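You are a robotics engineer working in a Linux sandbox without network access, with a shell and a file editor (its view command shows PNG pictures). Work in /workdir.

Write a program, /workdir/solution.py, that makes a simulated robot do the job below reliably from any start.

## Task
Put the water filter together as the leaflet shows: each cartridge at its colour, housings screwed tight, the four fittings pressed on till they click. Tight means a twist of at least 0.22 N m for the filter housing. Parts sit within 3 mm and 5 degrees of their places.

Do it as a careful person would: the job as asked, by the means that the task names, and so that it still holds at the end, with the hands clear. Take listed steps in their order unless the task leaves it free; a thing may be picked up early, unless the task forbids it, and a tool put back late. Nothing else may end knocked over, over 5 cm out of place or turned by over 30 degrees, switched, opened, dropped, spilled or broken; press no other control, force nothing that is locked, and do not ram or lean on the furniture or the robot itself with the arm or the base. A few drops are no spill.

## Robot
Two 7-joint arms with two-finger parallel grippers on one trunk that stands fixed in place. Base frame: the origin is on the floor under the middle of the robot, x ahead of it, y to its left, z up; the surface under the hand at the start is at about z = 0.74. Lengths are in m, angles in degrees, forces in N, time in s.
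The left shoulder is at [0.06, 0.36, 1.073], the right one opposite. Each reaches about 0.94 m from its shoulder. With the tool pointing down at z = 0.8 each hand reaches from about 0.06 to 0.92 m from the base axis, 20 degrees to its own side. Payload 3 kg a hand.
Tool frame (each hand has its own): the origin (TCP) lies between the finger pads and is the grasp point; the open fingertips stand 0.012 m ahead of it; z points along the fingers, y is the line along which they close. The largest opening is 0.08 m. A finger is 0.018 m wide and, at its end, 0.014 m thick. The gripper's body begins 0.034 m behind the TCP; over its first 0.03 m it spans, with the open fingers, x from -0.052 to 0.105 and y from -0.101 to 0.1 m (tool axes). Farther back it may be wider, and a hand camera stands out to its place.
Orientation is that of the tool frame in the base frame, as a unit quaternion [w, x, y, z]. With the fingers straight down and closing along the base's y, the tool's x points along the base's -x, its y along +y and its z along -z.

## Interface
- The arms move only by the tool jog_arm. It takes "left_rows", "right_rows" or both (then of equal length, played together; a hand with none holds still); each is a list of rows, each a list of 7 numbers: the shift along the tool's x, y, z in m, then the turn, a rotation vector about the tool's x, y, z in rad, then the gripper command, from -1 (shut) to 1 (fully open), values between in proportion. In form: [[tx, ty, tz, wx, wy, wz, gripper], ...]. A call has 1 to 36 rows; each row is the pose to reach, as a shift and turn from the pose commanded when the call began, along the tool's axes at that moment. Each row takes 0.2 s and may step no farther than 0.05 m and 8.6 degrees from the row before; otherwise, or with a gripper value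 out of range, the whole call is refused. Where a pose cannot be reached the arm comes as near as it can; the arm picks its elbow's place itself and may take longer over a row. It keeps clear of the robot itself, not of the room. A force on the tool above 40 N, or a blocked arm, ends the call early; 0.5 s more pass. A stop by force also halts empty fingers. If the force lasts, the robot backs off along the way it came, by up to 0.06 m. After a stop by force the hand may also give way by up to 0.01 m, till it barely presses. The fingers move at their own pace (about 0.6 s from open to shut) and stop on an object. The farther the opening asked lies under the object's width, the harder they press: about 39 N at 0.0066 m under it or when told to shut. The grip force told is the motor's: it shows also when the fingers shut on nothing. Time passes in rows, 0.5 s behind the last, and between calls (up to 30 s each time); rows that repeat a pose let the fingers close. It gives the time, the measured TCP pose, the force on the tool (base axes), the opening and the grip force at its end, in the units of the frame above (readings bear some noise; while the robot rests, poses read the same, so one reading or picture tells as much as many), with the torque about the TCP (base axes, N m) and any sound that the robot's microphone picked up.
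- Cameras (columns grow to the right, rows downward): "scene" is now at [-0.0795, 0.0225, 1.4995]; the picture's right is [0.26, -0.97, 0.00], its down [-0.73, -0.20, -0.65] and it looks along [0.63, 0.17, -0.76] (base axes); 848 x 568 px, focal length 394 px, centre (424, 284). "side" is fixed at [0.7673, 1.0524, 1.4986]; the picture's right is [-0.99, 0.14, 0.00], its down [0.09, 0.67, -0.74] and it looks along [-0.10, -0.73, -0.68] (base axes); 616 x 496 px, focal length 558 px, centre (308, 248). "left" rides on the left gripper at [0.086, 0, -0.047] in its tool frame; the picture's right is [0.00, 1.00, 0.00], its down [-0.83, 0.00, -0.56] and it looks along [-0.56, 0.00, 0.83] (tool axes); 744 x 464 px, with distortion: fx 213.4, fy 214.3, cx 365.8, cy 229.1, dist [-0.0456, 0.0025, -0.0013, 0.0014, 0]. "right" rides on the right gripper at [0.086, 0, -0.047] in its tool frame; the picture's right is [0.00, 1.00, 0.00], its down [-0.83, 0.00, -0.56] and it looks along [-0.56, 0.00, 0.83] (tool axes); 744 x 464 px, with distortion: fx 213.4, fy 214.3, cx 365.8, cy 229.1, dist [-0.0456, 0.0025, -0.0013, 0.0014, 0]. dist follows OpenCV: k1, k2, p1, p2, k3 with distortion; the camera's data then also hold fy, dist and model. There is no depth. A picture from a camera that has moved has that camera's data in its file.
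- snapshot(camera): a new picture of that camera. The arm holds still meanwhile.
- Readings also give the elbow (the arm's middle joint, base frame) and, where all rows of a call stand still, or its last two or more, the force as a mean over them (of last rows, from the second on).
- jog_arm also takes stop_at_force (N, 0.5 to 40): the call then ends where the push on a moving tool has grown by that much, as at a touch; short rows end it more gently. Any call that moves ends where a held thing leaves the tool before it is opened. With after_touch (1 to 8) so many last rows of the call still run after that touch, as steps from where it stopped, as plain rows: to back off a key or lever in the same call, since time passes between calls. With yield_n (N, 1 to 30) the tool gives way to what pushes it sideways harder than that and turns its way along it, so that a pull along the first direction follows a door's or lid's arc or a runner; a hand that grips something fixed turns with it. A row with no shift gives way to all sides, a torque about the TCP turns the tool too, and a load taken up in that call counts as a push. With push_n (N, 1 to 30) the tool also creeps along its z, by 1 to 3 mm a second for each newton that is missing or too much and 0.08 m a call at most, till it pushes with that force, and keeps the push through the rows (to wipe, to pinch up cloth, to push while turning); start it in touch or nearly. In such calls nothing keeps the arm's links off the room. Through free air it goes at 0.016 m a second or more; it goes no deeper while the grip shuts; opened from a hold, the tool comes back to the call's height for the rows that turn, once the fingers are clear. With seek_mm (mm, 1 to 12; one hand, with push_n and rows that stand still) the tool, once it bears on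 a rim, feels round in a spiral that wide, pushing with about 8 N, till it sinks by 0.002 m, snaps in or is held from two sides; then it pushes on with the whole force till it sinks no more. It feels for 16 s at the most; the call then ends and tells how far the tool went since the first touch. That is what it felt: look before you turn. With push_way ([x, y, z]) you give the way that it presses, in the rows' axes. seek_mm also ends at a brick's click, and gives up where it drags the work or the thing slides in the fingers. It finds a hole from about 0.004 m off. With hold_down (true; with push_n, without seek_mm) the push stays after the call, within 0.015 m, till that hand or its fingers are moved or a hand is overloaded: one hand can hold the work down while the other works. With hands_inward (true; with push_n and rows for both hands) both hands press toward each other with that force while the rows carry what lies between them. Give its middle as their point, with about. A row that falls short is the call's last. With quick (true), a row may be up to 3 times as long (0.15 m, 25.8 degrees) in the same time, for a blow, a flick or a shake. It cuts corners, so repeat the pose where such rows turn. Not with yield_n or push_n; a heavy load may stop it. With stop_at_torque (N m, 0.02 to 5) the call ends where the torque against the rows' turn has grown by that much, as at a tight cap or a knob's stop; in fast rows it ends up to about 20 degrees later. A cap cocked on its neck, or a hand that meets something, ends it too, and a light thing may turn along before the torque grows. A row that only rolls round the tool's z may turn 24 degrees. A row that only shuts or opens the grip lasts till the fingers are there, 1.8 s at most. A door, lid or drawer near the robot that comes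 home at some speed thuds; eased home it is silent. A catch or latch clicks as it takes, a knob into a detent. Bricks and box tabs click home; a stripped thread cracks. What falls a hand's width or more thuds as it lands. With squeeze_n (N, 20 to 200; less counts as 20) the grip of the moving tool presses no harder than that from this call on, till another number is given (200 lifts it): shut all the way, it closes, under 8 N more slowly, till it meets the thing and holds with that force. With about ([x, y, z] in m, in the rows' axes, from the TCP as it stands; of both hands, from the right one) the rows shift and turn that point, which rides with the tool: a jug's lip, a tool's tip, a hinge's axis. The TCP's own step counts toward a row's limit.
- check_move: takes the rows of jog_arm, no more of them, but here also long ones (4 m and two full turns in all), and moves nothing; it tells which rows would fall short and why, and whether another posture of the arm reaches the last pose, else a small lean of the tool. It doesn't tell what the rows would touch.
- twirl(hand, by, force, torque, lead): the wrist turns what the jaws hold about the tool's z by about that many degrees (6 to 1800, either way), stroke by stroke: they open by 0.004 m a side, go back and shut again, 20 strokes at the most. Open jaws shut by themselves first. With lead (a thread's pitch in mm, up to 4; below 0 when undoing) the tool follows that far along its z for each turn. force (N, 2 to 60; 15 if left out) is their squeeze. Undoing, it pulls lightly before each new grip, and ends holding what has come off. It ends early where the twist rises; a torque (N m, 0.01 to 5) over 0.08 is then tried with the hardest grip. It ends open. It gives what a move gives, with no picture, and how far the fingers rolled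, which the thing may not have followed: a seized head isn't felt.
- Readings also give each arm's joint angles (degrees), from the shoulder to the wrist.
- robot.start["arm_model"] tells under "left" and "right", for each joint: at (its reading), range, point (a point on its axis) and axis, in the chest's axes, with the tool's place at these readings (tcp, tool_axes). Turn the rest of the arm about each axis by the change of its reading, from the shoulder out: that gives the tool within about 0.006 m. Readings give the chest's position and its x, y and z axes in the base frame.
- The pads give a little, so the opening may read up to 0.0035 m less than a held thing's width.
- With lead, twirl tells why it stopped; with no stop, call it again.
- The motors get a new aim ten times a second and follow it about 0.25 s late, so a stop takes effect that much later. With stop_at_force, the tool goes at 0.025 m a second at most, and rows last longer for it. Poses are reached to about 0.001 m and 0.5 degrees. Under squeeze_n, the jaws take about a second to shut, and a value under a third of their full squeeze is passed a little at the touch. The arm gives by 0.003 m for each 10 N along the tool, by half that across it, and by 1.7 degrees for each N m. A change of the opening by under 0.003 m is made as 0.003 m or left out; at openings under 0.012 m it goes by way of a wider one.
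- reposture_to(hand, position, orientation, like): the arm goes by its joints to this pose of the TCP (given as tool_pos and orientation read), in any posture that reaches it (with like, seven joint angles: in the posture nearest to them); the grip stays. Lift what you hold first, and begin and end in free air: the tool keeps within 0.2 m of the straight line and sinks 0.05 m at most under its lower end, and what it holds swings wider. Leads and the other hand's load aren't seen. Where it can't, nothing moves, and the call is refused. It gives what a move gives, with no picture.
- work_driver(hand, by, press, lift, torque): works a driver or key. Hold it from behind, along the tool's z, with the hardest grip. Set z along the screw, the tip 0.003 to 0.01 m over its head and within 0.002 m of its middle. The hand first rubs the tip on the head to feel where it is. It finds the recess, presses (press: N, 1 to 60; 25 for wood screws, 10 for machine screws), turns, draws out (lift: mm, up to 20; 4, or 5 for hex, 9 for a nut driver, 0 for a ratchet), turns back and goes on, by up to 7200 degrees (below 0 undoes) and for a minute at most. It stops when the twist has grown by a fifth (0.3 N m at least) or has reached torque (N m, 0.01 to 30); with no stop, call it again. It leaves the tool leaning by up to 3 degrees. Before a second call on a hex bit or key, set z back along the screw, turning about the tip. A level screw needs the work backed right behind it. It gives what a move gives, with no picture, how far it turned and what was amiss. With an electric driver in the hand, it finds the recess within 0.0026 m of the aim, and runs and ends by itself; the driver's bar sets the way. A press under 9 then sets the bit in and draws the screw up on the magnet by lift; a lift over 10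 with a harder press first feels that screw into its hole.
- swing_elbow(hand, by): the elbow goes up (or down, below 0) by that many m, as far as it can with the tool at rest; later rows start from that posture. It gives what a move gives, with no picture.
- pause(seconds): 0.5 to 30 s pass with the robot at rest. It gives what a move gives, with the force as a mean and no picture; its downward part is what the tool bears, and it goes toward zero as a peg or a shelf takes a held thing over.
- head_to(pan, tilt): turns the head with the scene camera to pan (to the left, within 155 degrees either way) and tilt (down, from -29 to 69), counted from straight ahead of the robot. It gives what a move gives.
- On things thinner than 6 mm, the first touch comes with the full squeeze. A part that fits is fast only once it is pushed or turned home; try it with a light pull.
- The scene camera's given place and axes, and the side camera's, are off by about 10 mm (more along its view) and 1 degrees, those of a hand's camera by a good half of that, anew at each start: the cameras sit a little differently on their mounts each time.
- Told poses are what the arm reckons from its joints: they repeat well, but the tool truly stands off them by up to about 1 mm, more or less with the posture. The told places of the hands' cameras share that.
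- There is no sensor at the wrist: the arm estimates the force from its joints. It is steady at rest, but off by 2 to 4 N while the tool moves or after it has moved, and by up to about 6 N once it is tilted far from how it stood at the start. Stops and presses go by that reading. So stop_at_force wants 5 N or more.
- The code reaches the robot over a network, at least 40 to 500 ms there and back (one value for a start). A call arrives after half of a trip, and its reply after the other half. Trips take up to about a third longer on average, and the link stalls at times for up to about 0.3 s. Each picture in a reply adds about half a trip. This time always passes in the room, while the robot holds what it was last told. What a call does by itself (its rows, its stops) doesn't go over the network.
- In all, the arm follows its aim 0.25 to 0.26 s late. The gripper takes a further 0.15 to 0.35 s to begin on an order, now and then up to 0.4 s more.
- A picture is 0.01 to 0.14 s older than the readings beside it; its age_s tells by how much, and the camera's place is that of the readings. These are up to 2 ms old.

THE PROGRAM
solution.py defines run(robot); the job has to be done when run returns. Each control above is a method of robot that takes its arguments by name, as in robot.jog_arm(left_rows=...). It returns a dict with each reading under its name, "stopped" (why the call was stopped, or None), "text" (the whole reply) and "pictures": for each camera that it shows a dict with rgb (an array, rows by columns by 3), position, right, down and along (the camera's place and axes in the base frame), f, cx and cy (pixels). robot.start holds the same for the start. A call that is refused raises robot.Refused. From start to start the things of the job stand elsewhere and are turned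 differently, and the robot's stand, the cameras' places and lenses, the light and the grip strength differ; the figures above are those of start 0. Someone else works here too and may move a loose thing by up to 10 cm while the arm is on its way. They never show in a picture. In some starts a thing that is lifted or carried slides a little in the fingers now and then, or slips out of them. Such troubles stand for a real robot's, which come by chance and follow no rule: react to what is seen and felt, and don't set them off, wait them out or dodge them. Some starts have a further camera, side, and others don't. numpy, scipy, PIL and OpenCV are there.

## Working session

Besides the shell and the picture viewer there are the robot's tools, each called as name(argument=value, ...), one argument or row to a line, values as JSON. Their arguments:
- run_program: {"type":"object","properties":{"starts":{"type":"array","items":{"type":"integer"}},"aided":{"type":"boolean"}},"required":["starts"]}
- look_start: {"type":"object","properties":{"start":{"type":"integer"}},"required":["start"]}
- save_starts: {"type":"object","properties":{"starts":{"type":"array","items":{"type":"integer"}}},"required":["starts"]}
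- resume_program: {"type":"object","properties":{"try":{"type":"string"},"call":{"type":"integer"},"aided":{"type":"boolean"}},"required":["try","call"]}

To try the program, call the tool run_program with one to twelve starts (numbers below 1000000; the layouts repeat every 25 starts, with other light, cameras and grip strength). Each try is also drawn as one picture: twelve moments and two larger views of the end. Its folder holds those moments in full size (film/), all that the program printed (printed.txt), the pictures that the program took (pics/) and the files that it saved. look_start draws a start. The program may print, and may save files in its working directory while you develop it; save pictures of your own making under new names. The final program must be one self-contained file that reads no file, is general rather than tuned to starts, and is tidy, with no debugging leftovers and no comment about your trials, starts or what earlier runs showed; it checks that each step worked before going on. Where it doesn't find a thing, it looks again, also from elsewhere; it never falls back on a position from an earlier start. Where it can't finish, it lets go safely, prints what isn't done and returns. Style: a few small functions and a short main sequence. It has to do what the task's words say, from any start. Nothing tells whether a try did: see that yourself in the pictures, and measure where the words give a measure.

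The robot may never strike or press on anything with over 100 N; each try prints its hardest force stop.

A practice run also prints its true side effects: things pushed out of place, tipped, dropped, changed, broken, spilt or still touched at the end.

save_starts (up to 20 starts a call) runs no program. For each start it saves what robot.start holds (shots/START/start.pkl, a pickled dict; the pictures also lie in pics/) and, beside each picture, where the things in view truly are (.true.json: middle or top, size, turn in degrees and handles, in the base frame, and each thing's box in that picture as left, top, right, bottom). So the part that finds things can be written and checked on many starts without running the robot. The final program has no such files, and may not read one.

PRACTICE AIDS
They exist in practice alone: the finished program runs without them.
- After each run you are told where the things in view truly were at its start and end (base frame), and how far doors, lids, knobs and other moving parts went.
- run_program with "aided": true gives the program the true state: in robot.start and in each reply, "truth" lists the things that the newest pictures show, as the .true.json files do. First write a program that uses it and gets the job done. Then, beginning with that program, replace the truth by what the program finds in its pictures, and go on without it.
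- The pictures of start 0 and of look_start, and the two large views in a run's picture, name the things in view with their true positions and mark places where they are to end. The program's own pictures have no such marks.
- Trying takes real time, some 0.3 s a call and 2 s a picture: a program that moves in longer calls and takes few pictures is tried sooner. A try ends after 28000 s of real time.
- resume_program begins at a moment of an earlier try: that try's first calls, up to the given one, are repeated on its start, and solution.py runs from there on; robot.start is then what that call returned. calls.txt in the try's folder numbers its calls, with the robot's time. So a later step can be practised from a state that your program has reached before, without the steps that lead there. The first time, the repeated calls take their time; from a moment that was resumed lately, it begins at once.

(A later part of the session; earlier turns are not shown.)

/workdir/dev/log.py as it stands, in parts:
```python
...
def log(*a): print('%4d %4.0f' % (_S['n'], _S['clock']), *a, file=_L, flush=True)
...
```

run_program(
  starts=[0,21,4,14],
  aided=true,
)

```text
start 0: the program ran to its end; ended at 691 s after 372 calls; force stops 1, the hardest at 40 N; side effects: none; picture: runs/031_start0/film.png
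truly, at the start (base frame, m): filter base middle [0.675, 0.276, 0.765], turned -139.0 degrees; housing seal middle [0.612, 0.443, 0.758], turned -133.0 degrees; sediment cartridge middle [0.839, 0.479, 0.785], turned -147.0 degrees; housing seal middle [0.558, 0.384, 0.758], turned -133.0 degrees; carbon cartridge middle [0.915, 0.525, 0.785], turned -112.0 degrees; housing seal middle [0.503, 0.326, 0.758], turned -133.0 degrees; mineral cartridge middle [0.89, 0.431, 0.785], turned -127.0 degrees; filter housing middle [0.52, 0.078, 0.794], turned -131.0 degrees; filter housing middle [0.423, 0.189, 0.794], turned -155.0 degrees; filter housing middle [0.355, 0.102, 0.794], turned -108.0 degrees; spout middle [0.856, 0.651, 0.801], turned -144.0 degrees; tap knob middle [0.734, 0.538, 0.758], turned -144.0 degrees; inlet elbow middle [0.816, 0.605, 0.766], turned -144.0 degrees; drain stopper middle [0.775, 0.568, 0.762], turned -144.0 degrees; feeder leaflet middle [0.651, -0.015, 0.873], turned 45.0 degrees; seal board middle [0.558, 0.384, 0.749], turned -133.0 degrees
truly, at the end (base frame, m): filter base middle [0.674, 0.276, 0.765], turned -139.0 degrees; housing seal middle [0.678, 0.278, 0.776], turned -154.0 degrees; sediment cartridge middle [0.744, 0.337, 0.819], turned -176.0 degrees; housing seal middle [0.744, 0.336, 0.776], turned -105.0 degrees; carbon cartridge middle [0.678, 0.279, 0.819], turned 158.0 degrees; housing seal middle [0.612, 0.221, 0.776], turned -120.0 degrees; mineral cartridge middle [0.611, 0.221, 0.819], turned 163.0 degrees; filter housing middle [0.677, 0.279, 0.832], turned 2.0 degrees; filter housing middle [0.611, 0.221, 0.832], turned 38.0 degrees; filter housing middle [0.744, 0.336, 0.832], turned 108.0 degrees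; spout middle [0.856, 0.651, 0.801], turned -144.0 degrees; tap knob middle [0.734, 0.538, 0.758], turned -144.0 degrees; inlet elbow middle [0.816, 0.605, 0.766], turned -144.0 degrees; drain stopper middle [0.775, 0.568, 0.762], turned -144.0 degrees; seal board middle [0.557, 0.384, 0.749], turned -133.0 degrees; water filter leaflet middle [0.967, 0.291, 0.873], turned -133.0 degrees
           ~~~~~~~~~~~~^^
Refused: row 1 steps farther than a row can; nothing moved

fitted 8

start 21: the program ran to its end; ended at 1285 s after 659 calls; force stops 1, the hardest at 40 N; side effects: none; picture: runs/031_start21/film.png
truly, at the start (base frame, m): filter base middle [0.683, 0.268, 0.765], turned -140.0 degrees; housing seal middle [0.58, 0.387, 0.758], turned -141.0 degrees; sediment cartridge middle [0.836, 0.501, 0.785], turned -119.0 degrees; housing seal middle [0.518, 0.337, 0.758], turned -141.0 degrees; carbon cartridge middle [0.894, 0.555, 0.785], turned -140.0 degrees; housing seal middle [0.456, 0.286, 0.758], turned -141.0 degrees; mineral cartridge middle [0.946, 0.518, 0.785], turned -115.0 degrees; filter housing middle [0.512, 0.09, 0.794], turned -167.0 degrees; filter housing middle [0.379, 0.19, 0.794], turned -123.0 degrees; filter housing middle [0.435, 0.047, 0.794], turned -141.0 degrees; spout middle [0.817, 0.615, 0.801], turned -144.0 degrees; tap knob middle [0.695, 0.503, 0.758], turned -144.0 degrees; inlet elbow middle [0.777, 0.569, 0.766], turned -144.0 degrees; drain stopper middle [0.735, 0.533, 0.762], turned -144.0 degrees; feeder leaflet middle [0.651, -0.015, 0.873], turned 45.0 degrees; seal board middle [0.518, 0.337, 0.749], turned -141.0 degrees
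truly, at the end (base frame, m): filter base middle [0.683, 0.268, 0.765], turned -140.0 degrees; housing seal middle [0.686, 0.27, 0.776], turned -150.0 degrees; sediment cartridge middle [0.754, 0.326, 0.819], turned 151.0 degrees; housing seal middle [0.619, 0.213, 0.776], turned -179.0 degrees; carbon cartridge middle [0.687, 0.27, 0.819], turned 179.0 degrees; housing seal middle [0.754, 0.326, 0.776], turned -146.0 degrees; mineral cartridge middle [0.618, 0.214, 0.819], turned -145.0 degrees; filter housing middle [0.754, 0.326, 0.832], turned 40.0 degrees; filter housing middle [0.618, 0.214, 0.832], turned 59.0 degrees; filter housing middle [0.686, 0.27, 0.832], turned 1.0 degrees; spout middle [0.817, 0.615, 0.801], turned -144.0 degrees; tap knob middle [0.695, 0.503, 0.758], turned -144.0 degrees; inlet elbow middle [0.777, 0.569, 0.766], turned -144.0 degrees; drain stopper middle [0.735, 0.533, 0.762], turned -144.0 degrees; seal board middle [0.519, 0.337, 0.749], turned -141.0 degrees; water filter leaflet middle [0.961, 0.298, 0.873], turned -135.0 degrees
seal: stopped in row 14 (left hand): the held thing left the tool; the commanded pose is now the measured one
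seal: it is not in sight
           ~~~~~~~~~~~~^^
Refused: row 1 steps farther than a row can; nothing moved

fitted 8

start 4: the program ran to its end; ended at 605 s after 379 calls; force stops 1, the hardest at 40 N; side effects: none; picture: runs/031_start4/film.png
truly, at the start (base frame, m): filter base middle [0.655, 0.279, 0.765], turned -134.0 degrees; housing seal middle [0.595, 0.393, 0.758], turned -141.0 degrees; sediment cartridge middle [0.856, 0.453, 0.785], turned -137.0 degrees; housing seal middle [0.533, 0.342, 0.758], turned -141.0 degrees; carbon cartridge middle [0.936, 0.608, 0.785], turned -128.0 degrees; housing seal middle [0.472, 0.291, 0.758], turned -141.0 degrees; mineral cartridge middle [0.878, 0.513, 0.785], turned -124.0 degrees; filter housing middle [0.496, 0.091, 0.794], turned -142.0 degrees; filter housing middle [0.427, 0.203, 0.794], turned -110.0 degrees; filter housing middle [0.4, 0.005, 0.794], turned -140.0 degrees; spout middle [0.826, 0.679, 0.801], turned -137.0 degrees; tap knob middle [0.719, 0.552, 0.758], turned -137.0 degrees; inlet elbow middle [0.791, 0.628, 0.766], turned -137.0 degrees; drain stopper middle [0.755, 0.586, 0.762], turned -137.0 degrees; feeder leaflet middle [0.651, -0.015, 0.873], turned 45.0 degrees; seal board middle [0.534, 0.342, 0.749], turned -140.0 degrees
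truly, at the end (base frame, m): filter base middle [0.655, 0.279, 0.765], turned -135.0 degrees; housing seal middle [0.659, 0.282, 0.776], turned -151.0 degrees; sediment cartridge middle [0.721, 0.344, 0.819], turned 142.0 degrees; housing seal middle [0.721, 0.344, 0.776], turned -160.0 degrees; carbon cartridge middle [0.659, 0.282, 0.819], turned -178.0 degrees; housing seal middle [0.597, 0.219, 0.776], turned -119.0 degrees; mineral cartridge middle [0.597, 0.22, 0.819], turned 175.0 degrees; filter housing middle [0.72, 0.344, 0.832], turned 50.0 degrees; filter housing middle [0.596, 0.22, 0.832], turned 73.0 degrees; filter housing middle [0.658, 0.282, 0.832], turned -9.0 degrees; spout middle [0.826, 0.679, 0.801], turned -137.0 degrees; tap knob middle [0.719, 0.552, 0.758], turned -137.0 degrees; inlet elbow middle [0.791, 0.628, 0.766], turned -137.0 degrees; drain stopper middle [0.755, 0.586, 0.762], turned -137.0 degrees; seal board middle [0.537, 0.344, 0.749], turned -141.0 degrees; water filter leaflet middle [0.963, 0.293, 0.873], turned -133.0 degrees
           ~~~~~~~~~~~~^^
Refused: row 1 steps farther than a row can; nothing moved

fitted 8

start 14: the program ran to its end; ended at 984 s after 584 calls; force stops 0; side effects: feeder leaflet was pushed out of place; picture: runs/031_start14/film.png
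truly, at the start (base frame, m): filter base middle [0.683, 0.292, 0.765], turned -137.0 degrees; housing seal middle [0.608, 0.384, 0.758], turned -152.0 degrees; sediment cartridge middle [0.82, 0.483, 0.785], turned -128.0 degrees; housing seal middle [0.537, 0.346, 0.758], turned -152.0 degrees; carbon cartridge middle [0.927, 0.619, 0.785], turned -145.0 degrees; housing seal middle [0.467, 0.308, 0.758], turned -152.0 degrees; mineral cartridge middle [0.951, 0.495, 0.785], turned -137.0 degrees; filter housing middle [0.49, 0.023, 0.794], turned -136.0 degrees; filter housing middle [0.386, 0.175, 0.794], turned -117.0 degrees; filter housing middle [0.375, 0.062, 0.794], turned -123.0 degrees; spout middle [0.825, 0.671, 0.801], turned -136.0 degrees; tap knob middle [0.719, 0.544, 0.758], turned -136.0 degrees; inlet elbow middle [0.791, 0.62, 0.766], turned -136.0 degrees; drain stopper middle [0.755, 0.578, 0.762], turned -136.0 degrees; feeder leaflet middle [0.651, -0.015, 0.873], turned 45.0 degrees; seal board middle [0.537, 0.346, 0.749], turned -152.0 degrees
truly, at the end (base frame, m): filter base middle [0.682, 0.294, 0.765], turned -136.0 degrees; housing seal middle [0.685, 0.296, 0.776], turned -163.0 degrees; sediment cartridge middle [0.749, 0.359, 0.821], turned -138.0 degrees; housing seal middle [0.749, 0.357, 0.776], turned -179.0 degrees; carbon cartridge middle [0.684, 0.296, 0.819], turned -135.0 degrees; housing seal middle [0.622, 0.236, 0.776], turned 178.0 degrees; mineral cartridge middle [0.622, 0.236, 0.819], turned 154.0 degrees; filter housing middle [0.685, 0.297, 0.832], turned -3.0 degrees; filter housing middle [0.621, 0.236, 0.832], turned 64.0 degrees; filter housing middle [0.748, 0.357, 0.832], turned 102.0 degrees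; spout middle [0.825, 0.671, 0.801], turned -136.0 degrees; tap knob middle [0.719, 0.544, 0.758], turned -136.0 degrees; inlet elbow middle [0.791, 0.62, 0.766], turned -136.0 degrees; drain stopper middle [0.755, 0.578, 0.762], turned -136.0 degrees; seal board middle [0.536, 0.345, 0.749], turned -151.0 degrees; water filter leaflet middle [0.961, 0.298, 0.873], turned -135.0 degrees
green cartridge: the fingers met something
green cartridge: the fingers met something
housing: it does not come tight
           ~~~~~~~~~~~~^^
Refused: row 1 steps farther than a row can; nothing moved

fitted 8
```

```bash
cd /workdir; cat > lg.sh <<'E'
#!/bin/bash
sed -E 's/np.int64//g; s/, / /g; s/ +/ /g; s/stop_at_//; s/cartridge/cart/' /workdir/runs/$1*/log.txt | cut -c1-${2:-150}
E
./lg.sh 031_start0 135 | awk '/sight/ && $1<25 {print; next} !/sight|base ok/' | grep -v "^ *File\|^ *\^\|^ *~\|^ *return" | head -120
```

```text
 2 5 FIND BASE
 15 30 calibrated [ 0.0013 -0.0036 -0.0003 -0.0007 0.0013 0.0044] [0.6782 0.2787 0.7740 41 0 0] err [0.2 0.1 0.0] yaw -0.0 tilt 0 [0.57
 24 45 sight seal ok [0.6118 0.4435 0.7583 0 0 0] [0.59 0.8 0.74] err [-0.2 0.5 0.3] tilt 0
 24 45 sight seal ok [0.5576 0.3845 0.7583 0 0 0] [0.44 0.77 0.69] err [-0.4 0.5 0.3] tilt 0
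 24 45 sight seal ok [0.5036 0.3257 0.7583 0 0 0] [0.6 0.7 0.64] err [0.6 -0.3 0.3] tilt 0
 24 45 sight green cart ok [0.8908 0.4316 0.7400 0 0 0] [0.38 0.4 0.32] err [0.8 0.6 0.0] tilt 0
 24 45 sight yellow cart ok [0.8387 0.4799 0.7400 0 0 0] [0.62 0.38 0.54] err [-0.3 0.9 0.0] tilt 0
 24 45 sight black cart ok [0.9147 0.5258 0.7400 0 0 0] [0.49 -0.0 0.67] err [-0.3 0.8 0.0] tilt 0
 24 45 sight housing ok [0.4232 0.1886 0.7400 0 0 0] [0.32 0.43 0.22] err [0.2 -0.4 0.0] tilt 0
 24 45 sight housing ok [0.5208 0.0782 0.7400 0 0 0] [0.42 0.38 0.15] err [0.8 0.2 0.0] tilt 0
 24 45 sight housing ok [0.3552 0.1014 0.7400 0 0 0] [0.14 0.33 0.01] err [0.2 -0.6 0.0] tilt 0
 24 45 sight stopper ok [0.7741 0.5681 0.7480 0 0 0] [0.38 0.0 0.59] err [-0.9 0.1 -0.5] tilt 0
 24 45 sight knob ok [0.7342 0.5386 0.7480 0 0 0] [0.76 0.0 0.74] err [0.2 0.6 -0.5] tilt 0
 24 45 sight elbow ok [0.8187 0.6009 0.7480 125 0 0] [0.3 0.0 0.52] err [-0.4 0.4 0.0] yaw -0.7 tilt 0
 24 45 sight spout ok [0.8634 0.6376 0.7480 125 0 0] [0.15 0.0 0.35] err [-2.0 0.1 1.0] yaw -1.3 tilt 3
 24 45 ===== seal [-0.088 0 0.002 0]
 24 45 plan [0.0 0.0 0.0 0.025 0.01 0.005] pick [-70.0 0.0] False -60 0s
 33 69 taken 0.0047 0.0047
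 36 73 load ok ([0.67] 'err [-0.4 0.1 0.1] tilt 0') 0.0047 
 41 80 ring [0.1 0.2 14.3] [-0.0 1.0] err [0.7 0.1 0.3] tilt 1
 44 86 !! {'force': 34} the force on the tool passed its limit a [] [0.613 0.22 0.802] [-1.7 0.5 0.4] 0.0416
 44 86 press 34 left 1.8
 47 93 press 34 left 0.1
 50 96 ring [0.7 -0.5 -0.0] [0.0 0.0] err [0.5 -0.1 -0.0] tilt 0
 50 96 ===== seal [0.088 0 0.002 0]
 50 96 plan [0.0 0.0 0.0 0.025 0.01 0.005] pick [-70.0 0.0] False -50 0s
 60 111 taken 0.0047 0.0047
 64 117 load ok ([0.68] 'err [-0.1 0.1 -0.0] tilt 1') 0.0045 
 69 124 ring [0.1 -0.7 12.6] [-1.0 -1.0] err [-0.4 -0.8 -0.4] tilt 0
 72 131 press 34 left 1.9
 75 138 press 34 left 0.2
 78 141 ring [0.6 -0.2 -0.2] [-0.0 1.0] err [0.5 0.1 -0.2] tilt 0
 78 141 ===== seal [0.0 0 0.002 0]
 78 141 plan [0.0 0.0 0.0 0.025 0.01 0.005] pick [-30.0 0.0] False -50 0s
 88 156 taken 0.0043 0.0045
 92 162 load ok ([0.72] 'err [0.1 -0.4 -0.4] tilt 0') 0.0045 
 97 170 ring [0.2 -0.5 12.3] [0.0 -0.0] err [-0.2 -0.5 -0.7] tilt 1
 100 176 press 34 left 1.8
 103 183 press 34 left 0.3
 106 186 ring [0.4 -0.7 -0.1] [-0.0 0.0] err [-0.2 0.3 -0.1] tilt 0
 106 186 ===== yellow cart [0.088 0 0 0]
 106 186 plan [0.0 0.0 0.0 0.0 0.074 0.038] pick [-20.0 0.0] False -50 1s
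 116 202 taken 0.0367 0.0367
 120 208 load ok ([0.55] 'err [0.5 -0.6 1.1] tilt 0') 0.0367 
 123 212 load ok ([0.58] 'err [0.5 -0.4 1.2] tilt 0') 0.0367 
 125 218 press 32 left 0.9
 131 225 ===== green cart [-0.088 0 0 0]
 131 225 plan [0.0 15.0 0.0 0.0 0.074 0.038] pick [10.0 15.0] False -60 1s
 140 241 taken 0.0373 0.0373
 145 250 load ok ([0.64] 'err [0.7 -0.7 -0.1] tilt 0') 0.0373 
 148 255 load ok ([0.66] 'err [0.9 -0.2 0.1] tilt 0') 0.0373 
 150 261 press 32 left -0.0
 156 268 ===== black cart [0.0 0 0 0]
 156 268 plan [0.0 25.0 0.0 0.0 0.08 0.038] pick [-10.0 25.0] False -100 1s
 165 284 taken 0.0374 0.0374
 169 291 load ok ([0.68] 'err [-0.1 0.1 0.3] tilt 0') 0.0373 
 172 295 load ok ([0.67] 'err [-0.4 -0.2 -0.6] tilt 0') 0.0373 
 174 301 press 32 left -0.3
 180 310 ===== housing [-0.088 0 0.004 0]
 180 310 plan [0.0 0.0 0.0 0.0 0.079 0.054] pick [-80.0 0.0] False -60 0s
 189 325 taken 0.0545 0.0545
 193 330 load ok ([0.4] 'err [0.2 0.0 0.3] tilt 0') 0.0545 
 197 336 load ok ([0.38] 'err [0.8 -0.4 -0.1] tilt 0') 0.0545 
 200 344 press 8 left 10.4
 241 431 turned 911.8492558306967
 244 435 ===== housing [0.088 0 0.004 0]
 244 435 plan [0.0 0.0 0.0 0.0 0.079 0.054] pick [-90.0 0.0] False -50 0s
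 253 450 taken 0.0547 0.0547
 258 460 load ok ([0.27] 'err [1.1 -0.8 0.2] tilt 0') 0.0547 
 262 466 load ok ([0.35] 'err [0.9 -0.9 0.2] tilt 0') 0.0547 
 265 474 press 8 left 10.6
 307 562 turned 911.5880014474449
 310 566 ===== housing [0.0 0 0.004 0]
 310 566 plan [0.0 10.0 0.0 0.0 0.083 0.054] pick [-60.0 10.0] False -100 0s
 319 582 taken 0.0547 0.0547
 323 590 load ok ([0.34] 'err [0.3 -0.4 0.2] tilt 0') 0.0547 
 327 596 load ok ([0.39] 'err [0.6 0.5 -0.0] tilt 0') 0.0547 
 330 604 press 8 left 10.6
 371 690 Traceback (most recent call last):
 try: _run(_R(robot))
 install(job part)
 try: _install(job part)
 t = time.process_time(); r = f(*a **k); _S['dt'] = time.process_time() - t
 FITTERS[part.kind](job part home)
 t = time.process_time(); r = f(*a **k); _S['dt'] = time.process_time() - t
 draw_nearer(job)
 arm.go(job.over_base([0 0 0.085 -90 0]) spin=60)
 if not self.move(*goals **options):
 self.play(poses[:count] **options)
 self.read(self.robot.jog_arm(**rows **options))
 o = getattr(s.r k)(**kw); _S['n'] += 1; _S['clock'] = o.get('clock' _S['clock']); _S['last'] = o
Refused: row 1 steps farther than a row can; nothing moved
```

```bash
cd /workdir; f() { ./lg.sh $1 150 | grep -v "^ *File\|^ *\^\|^ *~\|^ *return\|^ [a-z]*[ .(:]" ; }; f 031_start21 | awk '$1>=24 && $1<420' | grep -v "base ok\|press 34\|ring\|taken\|sight [a-z ]* ok .*" | head -70
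```

```text
 30 67 !! {'force': 8} the force on the tool passed its limit a [] [0.528 0.36 0.77] [-1.7 -0.5 0.2] 0.0135
 35 76 load ok ([0.59] 'err [-0.4 0.9 0.3] tilt 1') 0.0046 
 49 100 ===== seal [0.088 0 0.002 0]
 49 100 plan [0.0 0.0 0.0 0.025 0.01 0.005] pick [-80.0 0.0] False -50 0s
 60 122 !! {} the held thing left the tool; the comman [] [0.711 0.332 0.823] [-1.3 -0.6 -0.2] 0.0
 60 122 TROUBLE <run_path>.Trouble: stopped in row 14 (left hand): the held thing left
 62 126 HUNT seal
 66 130 MOVED housing seal [0.655 0.327 0.761] -133.0 47 from [0.58 0.387 0.758]
 76 148 sight seal NO [0.6512 0.3290 0.7723 0 0 0] [0.47 0.2 0.15] err [-3.8 2.0 11.3] tilt 47
 76 148 sight seal NO [0.6172 0.3490 0.7543 0 0 0] [0.03 0.1 0.11] err [-37.8 22.0 -6.7] tilt 47
 80 157 sight seal NO [0.6586 0.3184 0.7423 0 0 0] [0.11] err [3.6 -8.6 -18.7] tilt 47
 92 180 sight seal NO [0.6511 0.3297 0.7723 0 0 0] [0.46 0.23 0.22] err [-3.9 2.7 11.3] tilt 47
 92 180 sight seal NO [0.6171 0.3497 0.7543 0 0 0] [0.05 0.12 0.12] err [-37.9 22.7 -6.7] tilt 47
 92 180 sight seal NO [0.6071 0.3437 0.7593 0 0 0] [0.09] err [26.1 -43.3 1.3] tilt 0
 105 205 sight seal NO [0.6471 0.3148 0.7593 0 0 0] [0.16] err [-7.9 -12.2 -1.7] tilt 47
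 105 205 sight seal NO [0.6291 0.3068 0.7783 0 0 0] [0.15] err [-25.9 -20.2 17.3] tilt 47
 108 211 sight seal NO [0.6404 0.2940 0.7423 0 0 0] [0.15] err [-14.6 -33.0 -18.7] tilt 47
 108 211 sight seal NO [0.6184 0.3520 0.7593 0 0 0] [0.13] err [-36.6 25.0 -1.7] tilt 47
 108 211 sight seal NO [0.6264 0.3660 0.7783 0 0 0] [0.08] err [-28.6 39.0 17.3] tilt 47
 124 241 sight seal NO [0.6521 0.3306 0.7723 0 0 0] [0.37 0.25 0.2] err [-2.9 3.6 11.3] tilt 47
 124 241 sight seal NO [0.6201 0.3526 0.7603 0 0 0] [0.01 0.11 0.14] err [-34.9 25.6 -0.7] tilt 47
 124 241 sight seal NO [0.6501 0.3146 0.7723 0 0 0] [0.0 0.18 0.0] err [-4.9 -12.4 11.3] tilt 47
 124 241 sight seal NO [0.6501 0.3446 0.7783 0 0 0] [0.17] err [-4.9 17.6 17.3] tilt 47
 124 241 sight seal NO [0.6121 0.3346 0.7423 0 0 0] [0.15] err [-42.9 7.6 -18.7] tilt 47
 137 264 found [0.6522 0.3293 0.7695 0 -7 -4] 5s
 137 264 plan [0.0 0.0 0.0 0.025 0.01 0.005] pick [-41.0 8.0] False -50 0s
 142 272 sight seal NO [0.6526 0.3285 0.7695 0 -7 -4] [0.21] err [-2.4 1.5 8.5] tilt 47
 142 272 sight seal NO [0.6506 0.3325 0.7695 0 -7 -4] [0.23] err [-4.4 5.5 8.5] tilt 47
 142 272 sight seal NO [0.6006 0.3425 0.7695 0 -7 -4] [0.08] err [19.6 -44.5 11.5] tilt 0
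 142 272 HUNT seal
 155 294 sight seal NO [0.6516 0.3301 0.7723 0 0 0] [0.46 0.22 0.2] err [-3.4 3.1 11.3] tilt 47
 155 294 sight seal NO [0.6156 0.3501 0.7543 0 0 0] [0.06 0.11 0.1] err [-39.4 23.1 -6.7] tilt 47
 155 294 sight seal NO [0.6176 0.3581 0.7783 0 0 0] [0.02] err [36.6 -28.9 20.3] tilt 0
 159 303 sight seal NO [0.6646 0.3250 0.7423 0 0 0] [0.13] err [9.6 -2.0 -18.7] tilt 47
 171 325 sight seal NO [0.6518 0.3313 0.7723 0 0 0] [0.37 0.21 0.23] err [-3.2 4.3 11.3] tilt 47
 171 325 sight seal NO [0.6158 0.3493 0.7543 0 0 0] [0.04 0.12 0.11] err [-39.2 22.3 -6.7] tilt 47
 171 325 sight seal NO [0.6598 0.3173 0.7543 0 0 0] [0.3 -0.06 0.09] err [4.8 -9.7 -6.7] tilt 47
 171 325 sight seal NO [0.6018 0.3453 0.7783 0 0 0] [0.08] err [20.8 -41.7 20.3] tilt 0
 184 350 sight seal NO [0.6306 0.3076 0.7783 0 0 0] [0.17] err [-24.4 -19.4 17.3] tilt 47
 184 350 sight seal NO [0.6606 0.3216 0.7423 0 0 0] [0.15] err [5.6 -5.4 -18.7] tilt 47
 187 356 sight seal NO [0.6400 0.2926 0.7423 0 0 0] [0.15] err [-15.0 -34.4 -18.7] tilt 47
 187 356 sight seal NO [0.6180 0.3526 0.7593 0 0 0] [0.12] err [-37.0 25.6 -1.7] tilt 47
 187 356 sight seal NO [0.6260 0.3686 0.7783 0 0 0] [0.07] err [45.0 -18.4 20.3] tilt 0
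 203 385 found [0.6523 0.3297 0.7702 0 -5 -3] 4s
 203 385 plan [0.0 0.0 0.0 0.025 0.01 0.005] pick [-43.0 5.0] False -50 0s
 208 394 sight seal NO [0.6527 0.3288 0.7702 0 -5 -3] [0.17] err [-2.3 1.8 9.2] tilt 47
 208 394 sight seal NO [0.6507 0.3328 0.7702 0 -5 -3] [0.19] err [-4.3 5.8 9.2] tilt 47
 208 394 sight seal NO [0.6007 0.3428 0.7702 0 -5 -3] [0.08] err [19.7 -44.2 12.2] tilt 0
 208 394 HUNT seal
 221 415 sight seal NO [0.6508 0.3299 0.7723 0 0 0] [0.42 0.24 0.23] err [-4.2 2.9 11.3] tilt 47
 221 415 sight seal NO [0.6168 0.3499 0.7543 0 0 0] [0.04 0.11 0.13] err [-38.2 22.9 -6.7] tilt 47
 221 415 sight seal NO [0.6588 0.3159 0.7543 0 0 0] [0.12 -0.07 0.16] err [3.8 -11.1 -6.7] tilt 47
 225 424 sight seal NO [0.6628 0.3230 0.7423 0 0 0] [0.19] err [7.8 -4.0 -18.7] tilt 47
 237 446 sight seal NO [0.6511 0.3311 0.7723 0 0 0] [0.38 0.23 0.24] err [-3.9 4.1 11.3] tilt 47
 237 446 sight seal NO [0.6171 0.3511 0.7543 0 0 0] [0.05 0.11 0.13] err [-37.9 24.1 -6.7] tilt 47
 237 446 sight seal NO [0.6011 0.3471 0.7783 0 0 0] [0.08] err [20.1 -39.9 20.3] tilt 0
 240 452 sight seal NO [0.6290 0.3071 0.7783 0 0 0] [0.15] err [-26.0 -19.9 17.3] tilt 47
 240 452 sight seal NO [0.6470 0.3151 0.7593 0 0 0] [0.14] err [-8.0 -11.9 -1.7] tilt 47
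 240 452 sight seal NO [0.6650 0.3211 0.7593 0 0 0] [0.1] err [10.0 -5.9 -1.7] tilt 47
 243 458 sight seal NO [0.6182 0.3514 0.7593 0 0 0] [0.12] err [-36.8 24.4 -1.7] tilt 47
 243 458 sight seal NO [0.6402 0.2934 0.7423 0 0 0] [0.15] err [-14.8 -33.6 -18.7] tilt 47
 243 458 sight seal NO [0.6282 0.3714 0.7783 0 0 0] [0.05] err [47.2 -15.6 20.3] tilt 0
 246 464 sight seal NO [1.0766 0.2388 0.7423 0 0 0] [0.09] err [421.6 -88.2 -18.7] tilt 47
 259 488 sight seal NO [0.6506 0.3300 0.7723 0 0 0] [0.39 0.24 0.23] err [-4.4 3.0 11.3] tilt 47
 259 488 sight seal NO [0.6166 0.3500 0.7543 0 0 0] [0.03 0.13 0.1] err [-38.4 23.0 -6.7] tilt 47
 259 488 sight seal NO [0.6546 0.3320 0.7593 0 0 0] [0.21] err [-0.4 5.0 -1.7] tilt 47
 259 488 sight seal NO [0.6506 0.3480 0.7783 0 0 0] [0.13] err [-4.4 21.0 17.3] tilt 47
 262 494 sight seal NO [0.6434 0.3340 0.7783 0 0 0] [0.28] err [-11.6 7.0 17.3] tilt 47
 272 512 sight seal NO [0.6514 0.3300 0.7723 0 0 0] [0.47 0.24 0.2] err [-3.6 3.0 11.3] tilt 47
 272 512 sight seal NO [0.6174 0.3500 0.7603 0 0 0] [0.01 0.1 0.13] err [-37.6 23.0 -0.7] tilt 47
```

```bash
cd /workdir; f() { ./lg.sh $1 150 | grep -v "^ *File\|^ *\^\|^ *~\|^ *return\|^ [a-z]*[ .(:]" ; }; f 031_start14 | awk '$1>=100' | grep -v "base ok\|press 34\|ring\|taken" | head -90; grep -h '!!' runs/031_start{4,21}/log.txt | cut -c1-150
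```

```text
 105 156 ===== yellow cart [0.088 0 0 0]
 105 156 plan [0.0 0.0 0.0 0.0 0.074 0.038] pick [-40.0 0.0] False -50 1s
 109 162 sight yellow cart ok [0.8194 0.4828 0.7400 0 0 0] [0.55] err [-0.6 -0.2 0.0] tilt 0
 109 162 sight green cart ok [0.9502 0.4947 0.7400 0 0 0] [0.51] err [-0.8 -0.3 0.0] tilt 0
 109 162 sight black cart ok [0.9258 0.6180 0.7400 0 0 0] [0.64] err [-1.2 -1.0 0.0] tilt 0
 111 163 sight yellow cart ok [0.8196 0.4829 0.7400 0 0 0] [0.62] err [-0.4 -0.1 0.0] tilt 0
 119 175 load ok ([0.45] 'err [-1.2 0.5 -0.3] tilt 0') 0.0372 
 122 178 load ok ([0.36] 'err [-0.7 -0.2 -1.0] tilt 0') 0.0372 
 124 183 press 32 left -0.6
 130 189 sight yellow cart ok [0.7518 0.3543 0.7740 43 0 0] [0.44] err [0.8 -0.7 0.0] tilt 0
 130 189 ===== green cart [-0.088 0 0 0]
 130 189 plan [0.0 50.0 -0.005 0.0 0.083 0.038] pick [10.0 50.0] False -60 1s
 133 195 sight green cart ok [0.9514 0.4955 0.7400 0 0 0] [0.66] err [0.4 0.5 0.0] tilt 0
 133 195 sight black cart ok [0.9268 0.6186 0.7400 0 0 0] [0.64] err [-0.2 -0.4 0.0] tilt 0
 135 196 sight green cart ok [0.9513 0.4953 0.7400 0 0 0] [0.64] err [0.3 0.3 0.0] tilt 0
 137 199 !! {'force': 8} the arm was blocked (forearm on somethin [] [0.951 0.495 0.855] [-1.4 0.2 -0.2] 0.0572
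 137 199 TROUBLE <run_path>.Trouble: the fingers met something
 139 202 HUNT green cart
 143 207 sight green cart ok [0.9501 0.4942 0.7400 0 0 0] [0.52] err [-0.9 -0.8 0.0] tilt 0
 152 222 sight green cart ok [0.9505 0.4947 0.7398 0 0 0] [0.02 0.58 0.42] err [-0.5 -0.3 -0.2] tilt 0
 152 222 found [0.9505 0.4947 0.7398 0 0 0] 3s
 152 222 plan [0.0 50.0 -0.005 0.0 0.083 0.038] pick [10.0 50.0] False -60 1s
 155 227 sight green cart ok [0.9516 0.4956 0.7398 0 0 0] [0.63] err [0.6 0.6 -0.2] tilt 0
 155 227 sight black cart ok [0.9268 0.6186 0.7400 0 0 0] [0.64] err [-0.2 -0.4 0.0] tilt 0
 157 229 sight green cart ok [0.9512 0.4958 0.7398 0 0 0] [0.64] err [0.2 0.8 -0.2] tilt 0
 159 232 !! {'force': 8} the arm was blocked (forearm on somethin [] [0.95 0.498 0.856] [-1.2 0.0 1.1] 0.0572
 159 232 TROUBLE <run_path>.Trouble: the fingers met something
 161 234 HUNT green cart
 165 240 MOVED sediment cart [0.755 0.356 0.821] -139.0 6 from [0.751 0.355 0.819]
 165 240 sight green cart ok [0.9502 0.4946 0.7400 0 0 0] [0.52] err [-0.8 -0.4 0.0] tilt 0
 174 255 sight green cart ok [0.9506 0.4949 0.7396 0 0 0] [0.0 0.59 0.48] err [-0.4 -0.1 -0.4] tilt 0
 174 255 found [0.9506 0.4949 0.7396 0 0 0] 3s
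 174 255 plan [0.0 50.0 -0.005 0.0 0.083 0.038] pick [10.0 50.0] False -60 1s
 177 260 sight green cart ok [0.9518 0.4954 0.7396 0 0 0] [0.65] err [0.8 0.4 -0.4] tilt 0
 177 260 sight black cart ok [0.9269 0.6184 0.7400 0 0 0] [0.67] err [-0.1 -0.6 0.0] tilt 0
 179 262 sight green cart ok [0.9513 0.4958 0.7396 0 0 0] [0.65] err [0.3 0.8 -0.4] tilt 0
 188 277 load ok ([0.34] 'err [-0.6 -0.7 -1.7] tilt 0') 0.0368 
 188 277 FIND BASE
 196 293 base SHIFTED [0.6845 0.2952 0.774 43.2964] [0.16] err [-1.4 0.4 0.0] yaw 0.3 tilt 0
 199 299 load ok ([0.37] 'err [-0.6 0.2 -1.8] tilt 0') 0.0368 
 201 304 press 32 left -1.8
 207 312 sight green cart ok [0.6226 0.2352 0.7740 43 0 0] [0.43] err [-0.4 0.2 0.0] tilt 0
 207 312 ===== black cart [0.0 0 0 0]
 207 312 plan [0.0 45.0 0.0 0.0 0.08 0.038] pick [0.0 45.0] False 10 1s
 210 317 sight black cart ok [0.9274 0.6186 0.7400 0 0 0] [0.75] err [0.4 -0.4 0.0] tilt 0
 212 319 sight black cart ok [0.9273 0.6196 0.7400 0 0 0] [0.63] err [0.3 0.6 0.0] tilt 0
 221 334 load ok ([0.55] 'err [0.8 1.0 0.8] tilt 1') 0.0373 
 224 338 load ok ([0.55] 'err [1.0 1.4 0.6] tilt 1') 0.0373 
 226 343 press 32 left 0.5
 232 351 sight black cart ok [0.6850 0.2945 0.7740 43 0 0] [0.45] err [-1.0 0.5 0.0] tilt 0
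 232 351 ===== housing [-0.088 0 0.004 0]
 232 351 plan [0.0 0.0 0.0 0.0 0.079 0.054] pick [-70.0 0.0] False -60 0s
 235 355 sight housing ok [0.3859 0.1757 0.7400 0 0 0] [0.27] err [-0.1 0.7 0.0] tilt 0
 235 355 sight housing ok [0.4892 0.0241 0.7400 0 0 0] [0.37] err [-0.8 1.1 0.0] tilt 0
 235 355 sight housing ok [0.3745 0.0634 0.7400 0 0 0] [0.36] err [-0.5 1.4 0.0] tilt 0
 237 357 sight housing ok [0.3860 0.1756 0.7400 0 0 0] [0.41] err [0.0 0.6 0.0] tilt 0
 245 368 load ok ([0.28] 'err [-0.5 -0.2 -0.5] tilt 1') 0.055 
 249 373 load ok ([0.3] 'err [-0.3 0.5 0.2] tilt 0') 0.055 
 252 380 press 8 left 11.5
 301 468 turned 924.058111010368
 304 472 sight housing ok [0.6212 0.2351 0.7780 43 0 0] [0.41] err [-0.8 0.1 0.0] tilt 0
 304 472 ===== housing [0.088 0 0.004 0]
 304 472 plan [0.0 0.0 0.0 0.0 0.079 0.054] pick [-70.0 0.0] False -50 0s
 307 476 sight housing ok [0.3745 0.0627 0.7400 0 0 0] [0.31] err [-0.5 0.7 0.0] tilt 0
 307 476 sight housing ok [0.4888 0.0238 0.7400 0 0 0] [0.34] err [-1.2 0.8 0.0] tilt 0
 309 478 sight housing ok [0.3748 0.0635 0.7400 0 0 0] [0.42] err [-0.2 1.5 0.0] tilt 0
 318 493 load ok ([0.33] 'err [-0.6 -0.2 -0.4] tilt 0') 0.0544 
 322 498 load ok ([0.27] 'err [-0.2 0.5 -0.0] tilt 0') 0.0544 
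 325 504 press 8 left 12.9
 400 668 TROUBLE <run_path>.Trouble: it does not come tight
 402 672 HUNT housing
 405 675 MOVED filter housing [0.75 0.356 0.833] -72.0 0 from [0.749 0.356 0.933]
 405 675 sight housing NO [0.7902 0.2445 0.7685 78 -88 19] [0.15] err [51.5 -58.7 -64.5] tilt 0
 405 675 sight housing NO [0.7327 0.3720 0.7855 318 60 67] [0.15] err [22.9 -20.1 -47.5] tilt 0
 405 675 sight housing NO [0.7352 0.3945 0.8045 306 73 53] [0.13] err [17.0 -5.2 -28.5] tilt 0
 408 681 sight housing NO [0.7346 0.4029 0.8045 276 90 9] [0.12] err [-9.8 -6.8 -28.5] tilt 0
 408 681 sight housing NO [0.7246 0.3904 0.7855 282 88 19] [0.11] err [-14.2 -18.4 -47.5] tilt 0
 408 681 sight housing NO [0.6896 0.3829 0.8045 318 60 67] [0.1] err [-20.3 -9.2 -28.5] tilt 0
 411 686 sight housing NO [0.8903 0.3733 0.7685 240 78 -45] [0.11] err [113.3 -29.4 -64.5] tilt 0
 411 686 sight housing NO [0.8028 0.2558 0.7855 60 -78 45] [0.16] err [79.8 -53.4 -47.5] tilt 0
 411 686 sight housing NO [0.8203 0.2508 0.7855 72 -86 28] [0.13] err [87.0 -53.8 -47.5] tilt 0
 414 691 sight housing ok [0.4787 -0.0963 0.8045 78 -88 19] [0.28] err [-0.1 -66.5 10.5] tilt 0
 420 702 MOVED feeder leaflet [0.658 -0.036 0.873] 50.0 0 from [0.651 -0.015 0.873]
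 424 711 sight housing NO [0.5087 -0.0870 0.8045 96 -90 -9] [0.11 0.02 0.05] err [13.1 -56.3 10.5] tilt 0
 424 711 sight housing NO [0.4862 -0.0895 0.8045 90 -90 0] [0.12 0.05 0.05] err [-3.8 -58.5 10.5] tilt 0
 424 711 sight housing NO [0.5087 -0.0595 0.8225 102 -88 -19] [0.11 0.01 0.09] err [7.5 -29.7 28.5] tilt 0
 424 711 sight housing NO [0.4662 -0.0870 0.8045 78 -88 19] [0.11 0.03 0.02] err [-12.5 -57.2 10.5] tilt 0
 424 711 sight housing NO [0.4462 -0.0820 0.8045 72 -86 28] [0.05 0.08 0.03] err [-27.1 -53.6 10.5] tilt 0
 424 711 sight housing NO [0.4912 -0.0620 0.8225 90 -90 0] [0.07 -0.01 0.11] err [1.2 -31.0 28.5] tilt 0
 424 711 sight housing NO [0.4987 -0.1045 0.7685 84 -90 9] [0.15 0.01 -0.0] err [14.4 -73.8 -25.5] tilt 0
  99  147   !! {'stop_at_force': 34} the force on the tool passed its limit a [] [0.658, 0.282, 0.802] [0.1, 0.8, 2.9] 0.0418
  30   67   !! {'stop_at_force': 8} the force on the tool passed its limit a [] [0.528, 0.36, 0.77] [-1.7, -0.5, 0.2] 0.0135
  60  122   !! {} the held thing left the tool; the comman [] [0.711, 0.332, 0.823] [-1.3, -0.6, -0.2] 0.0
```

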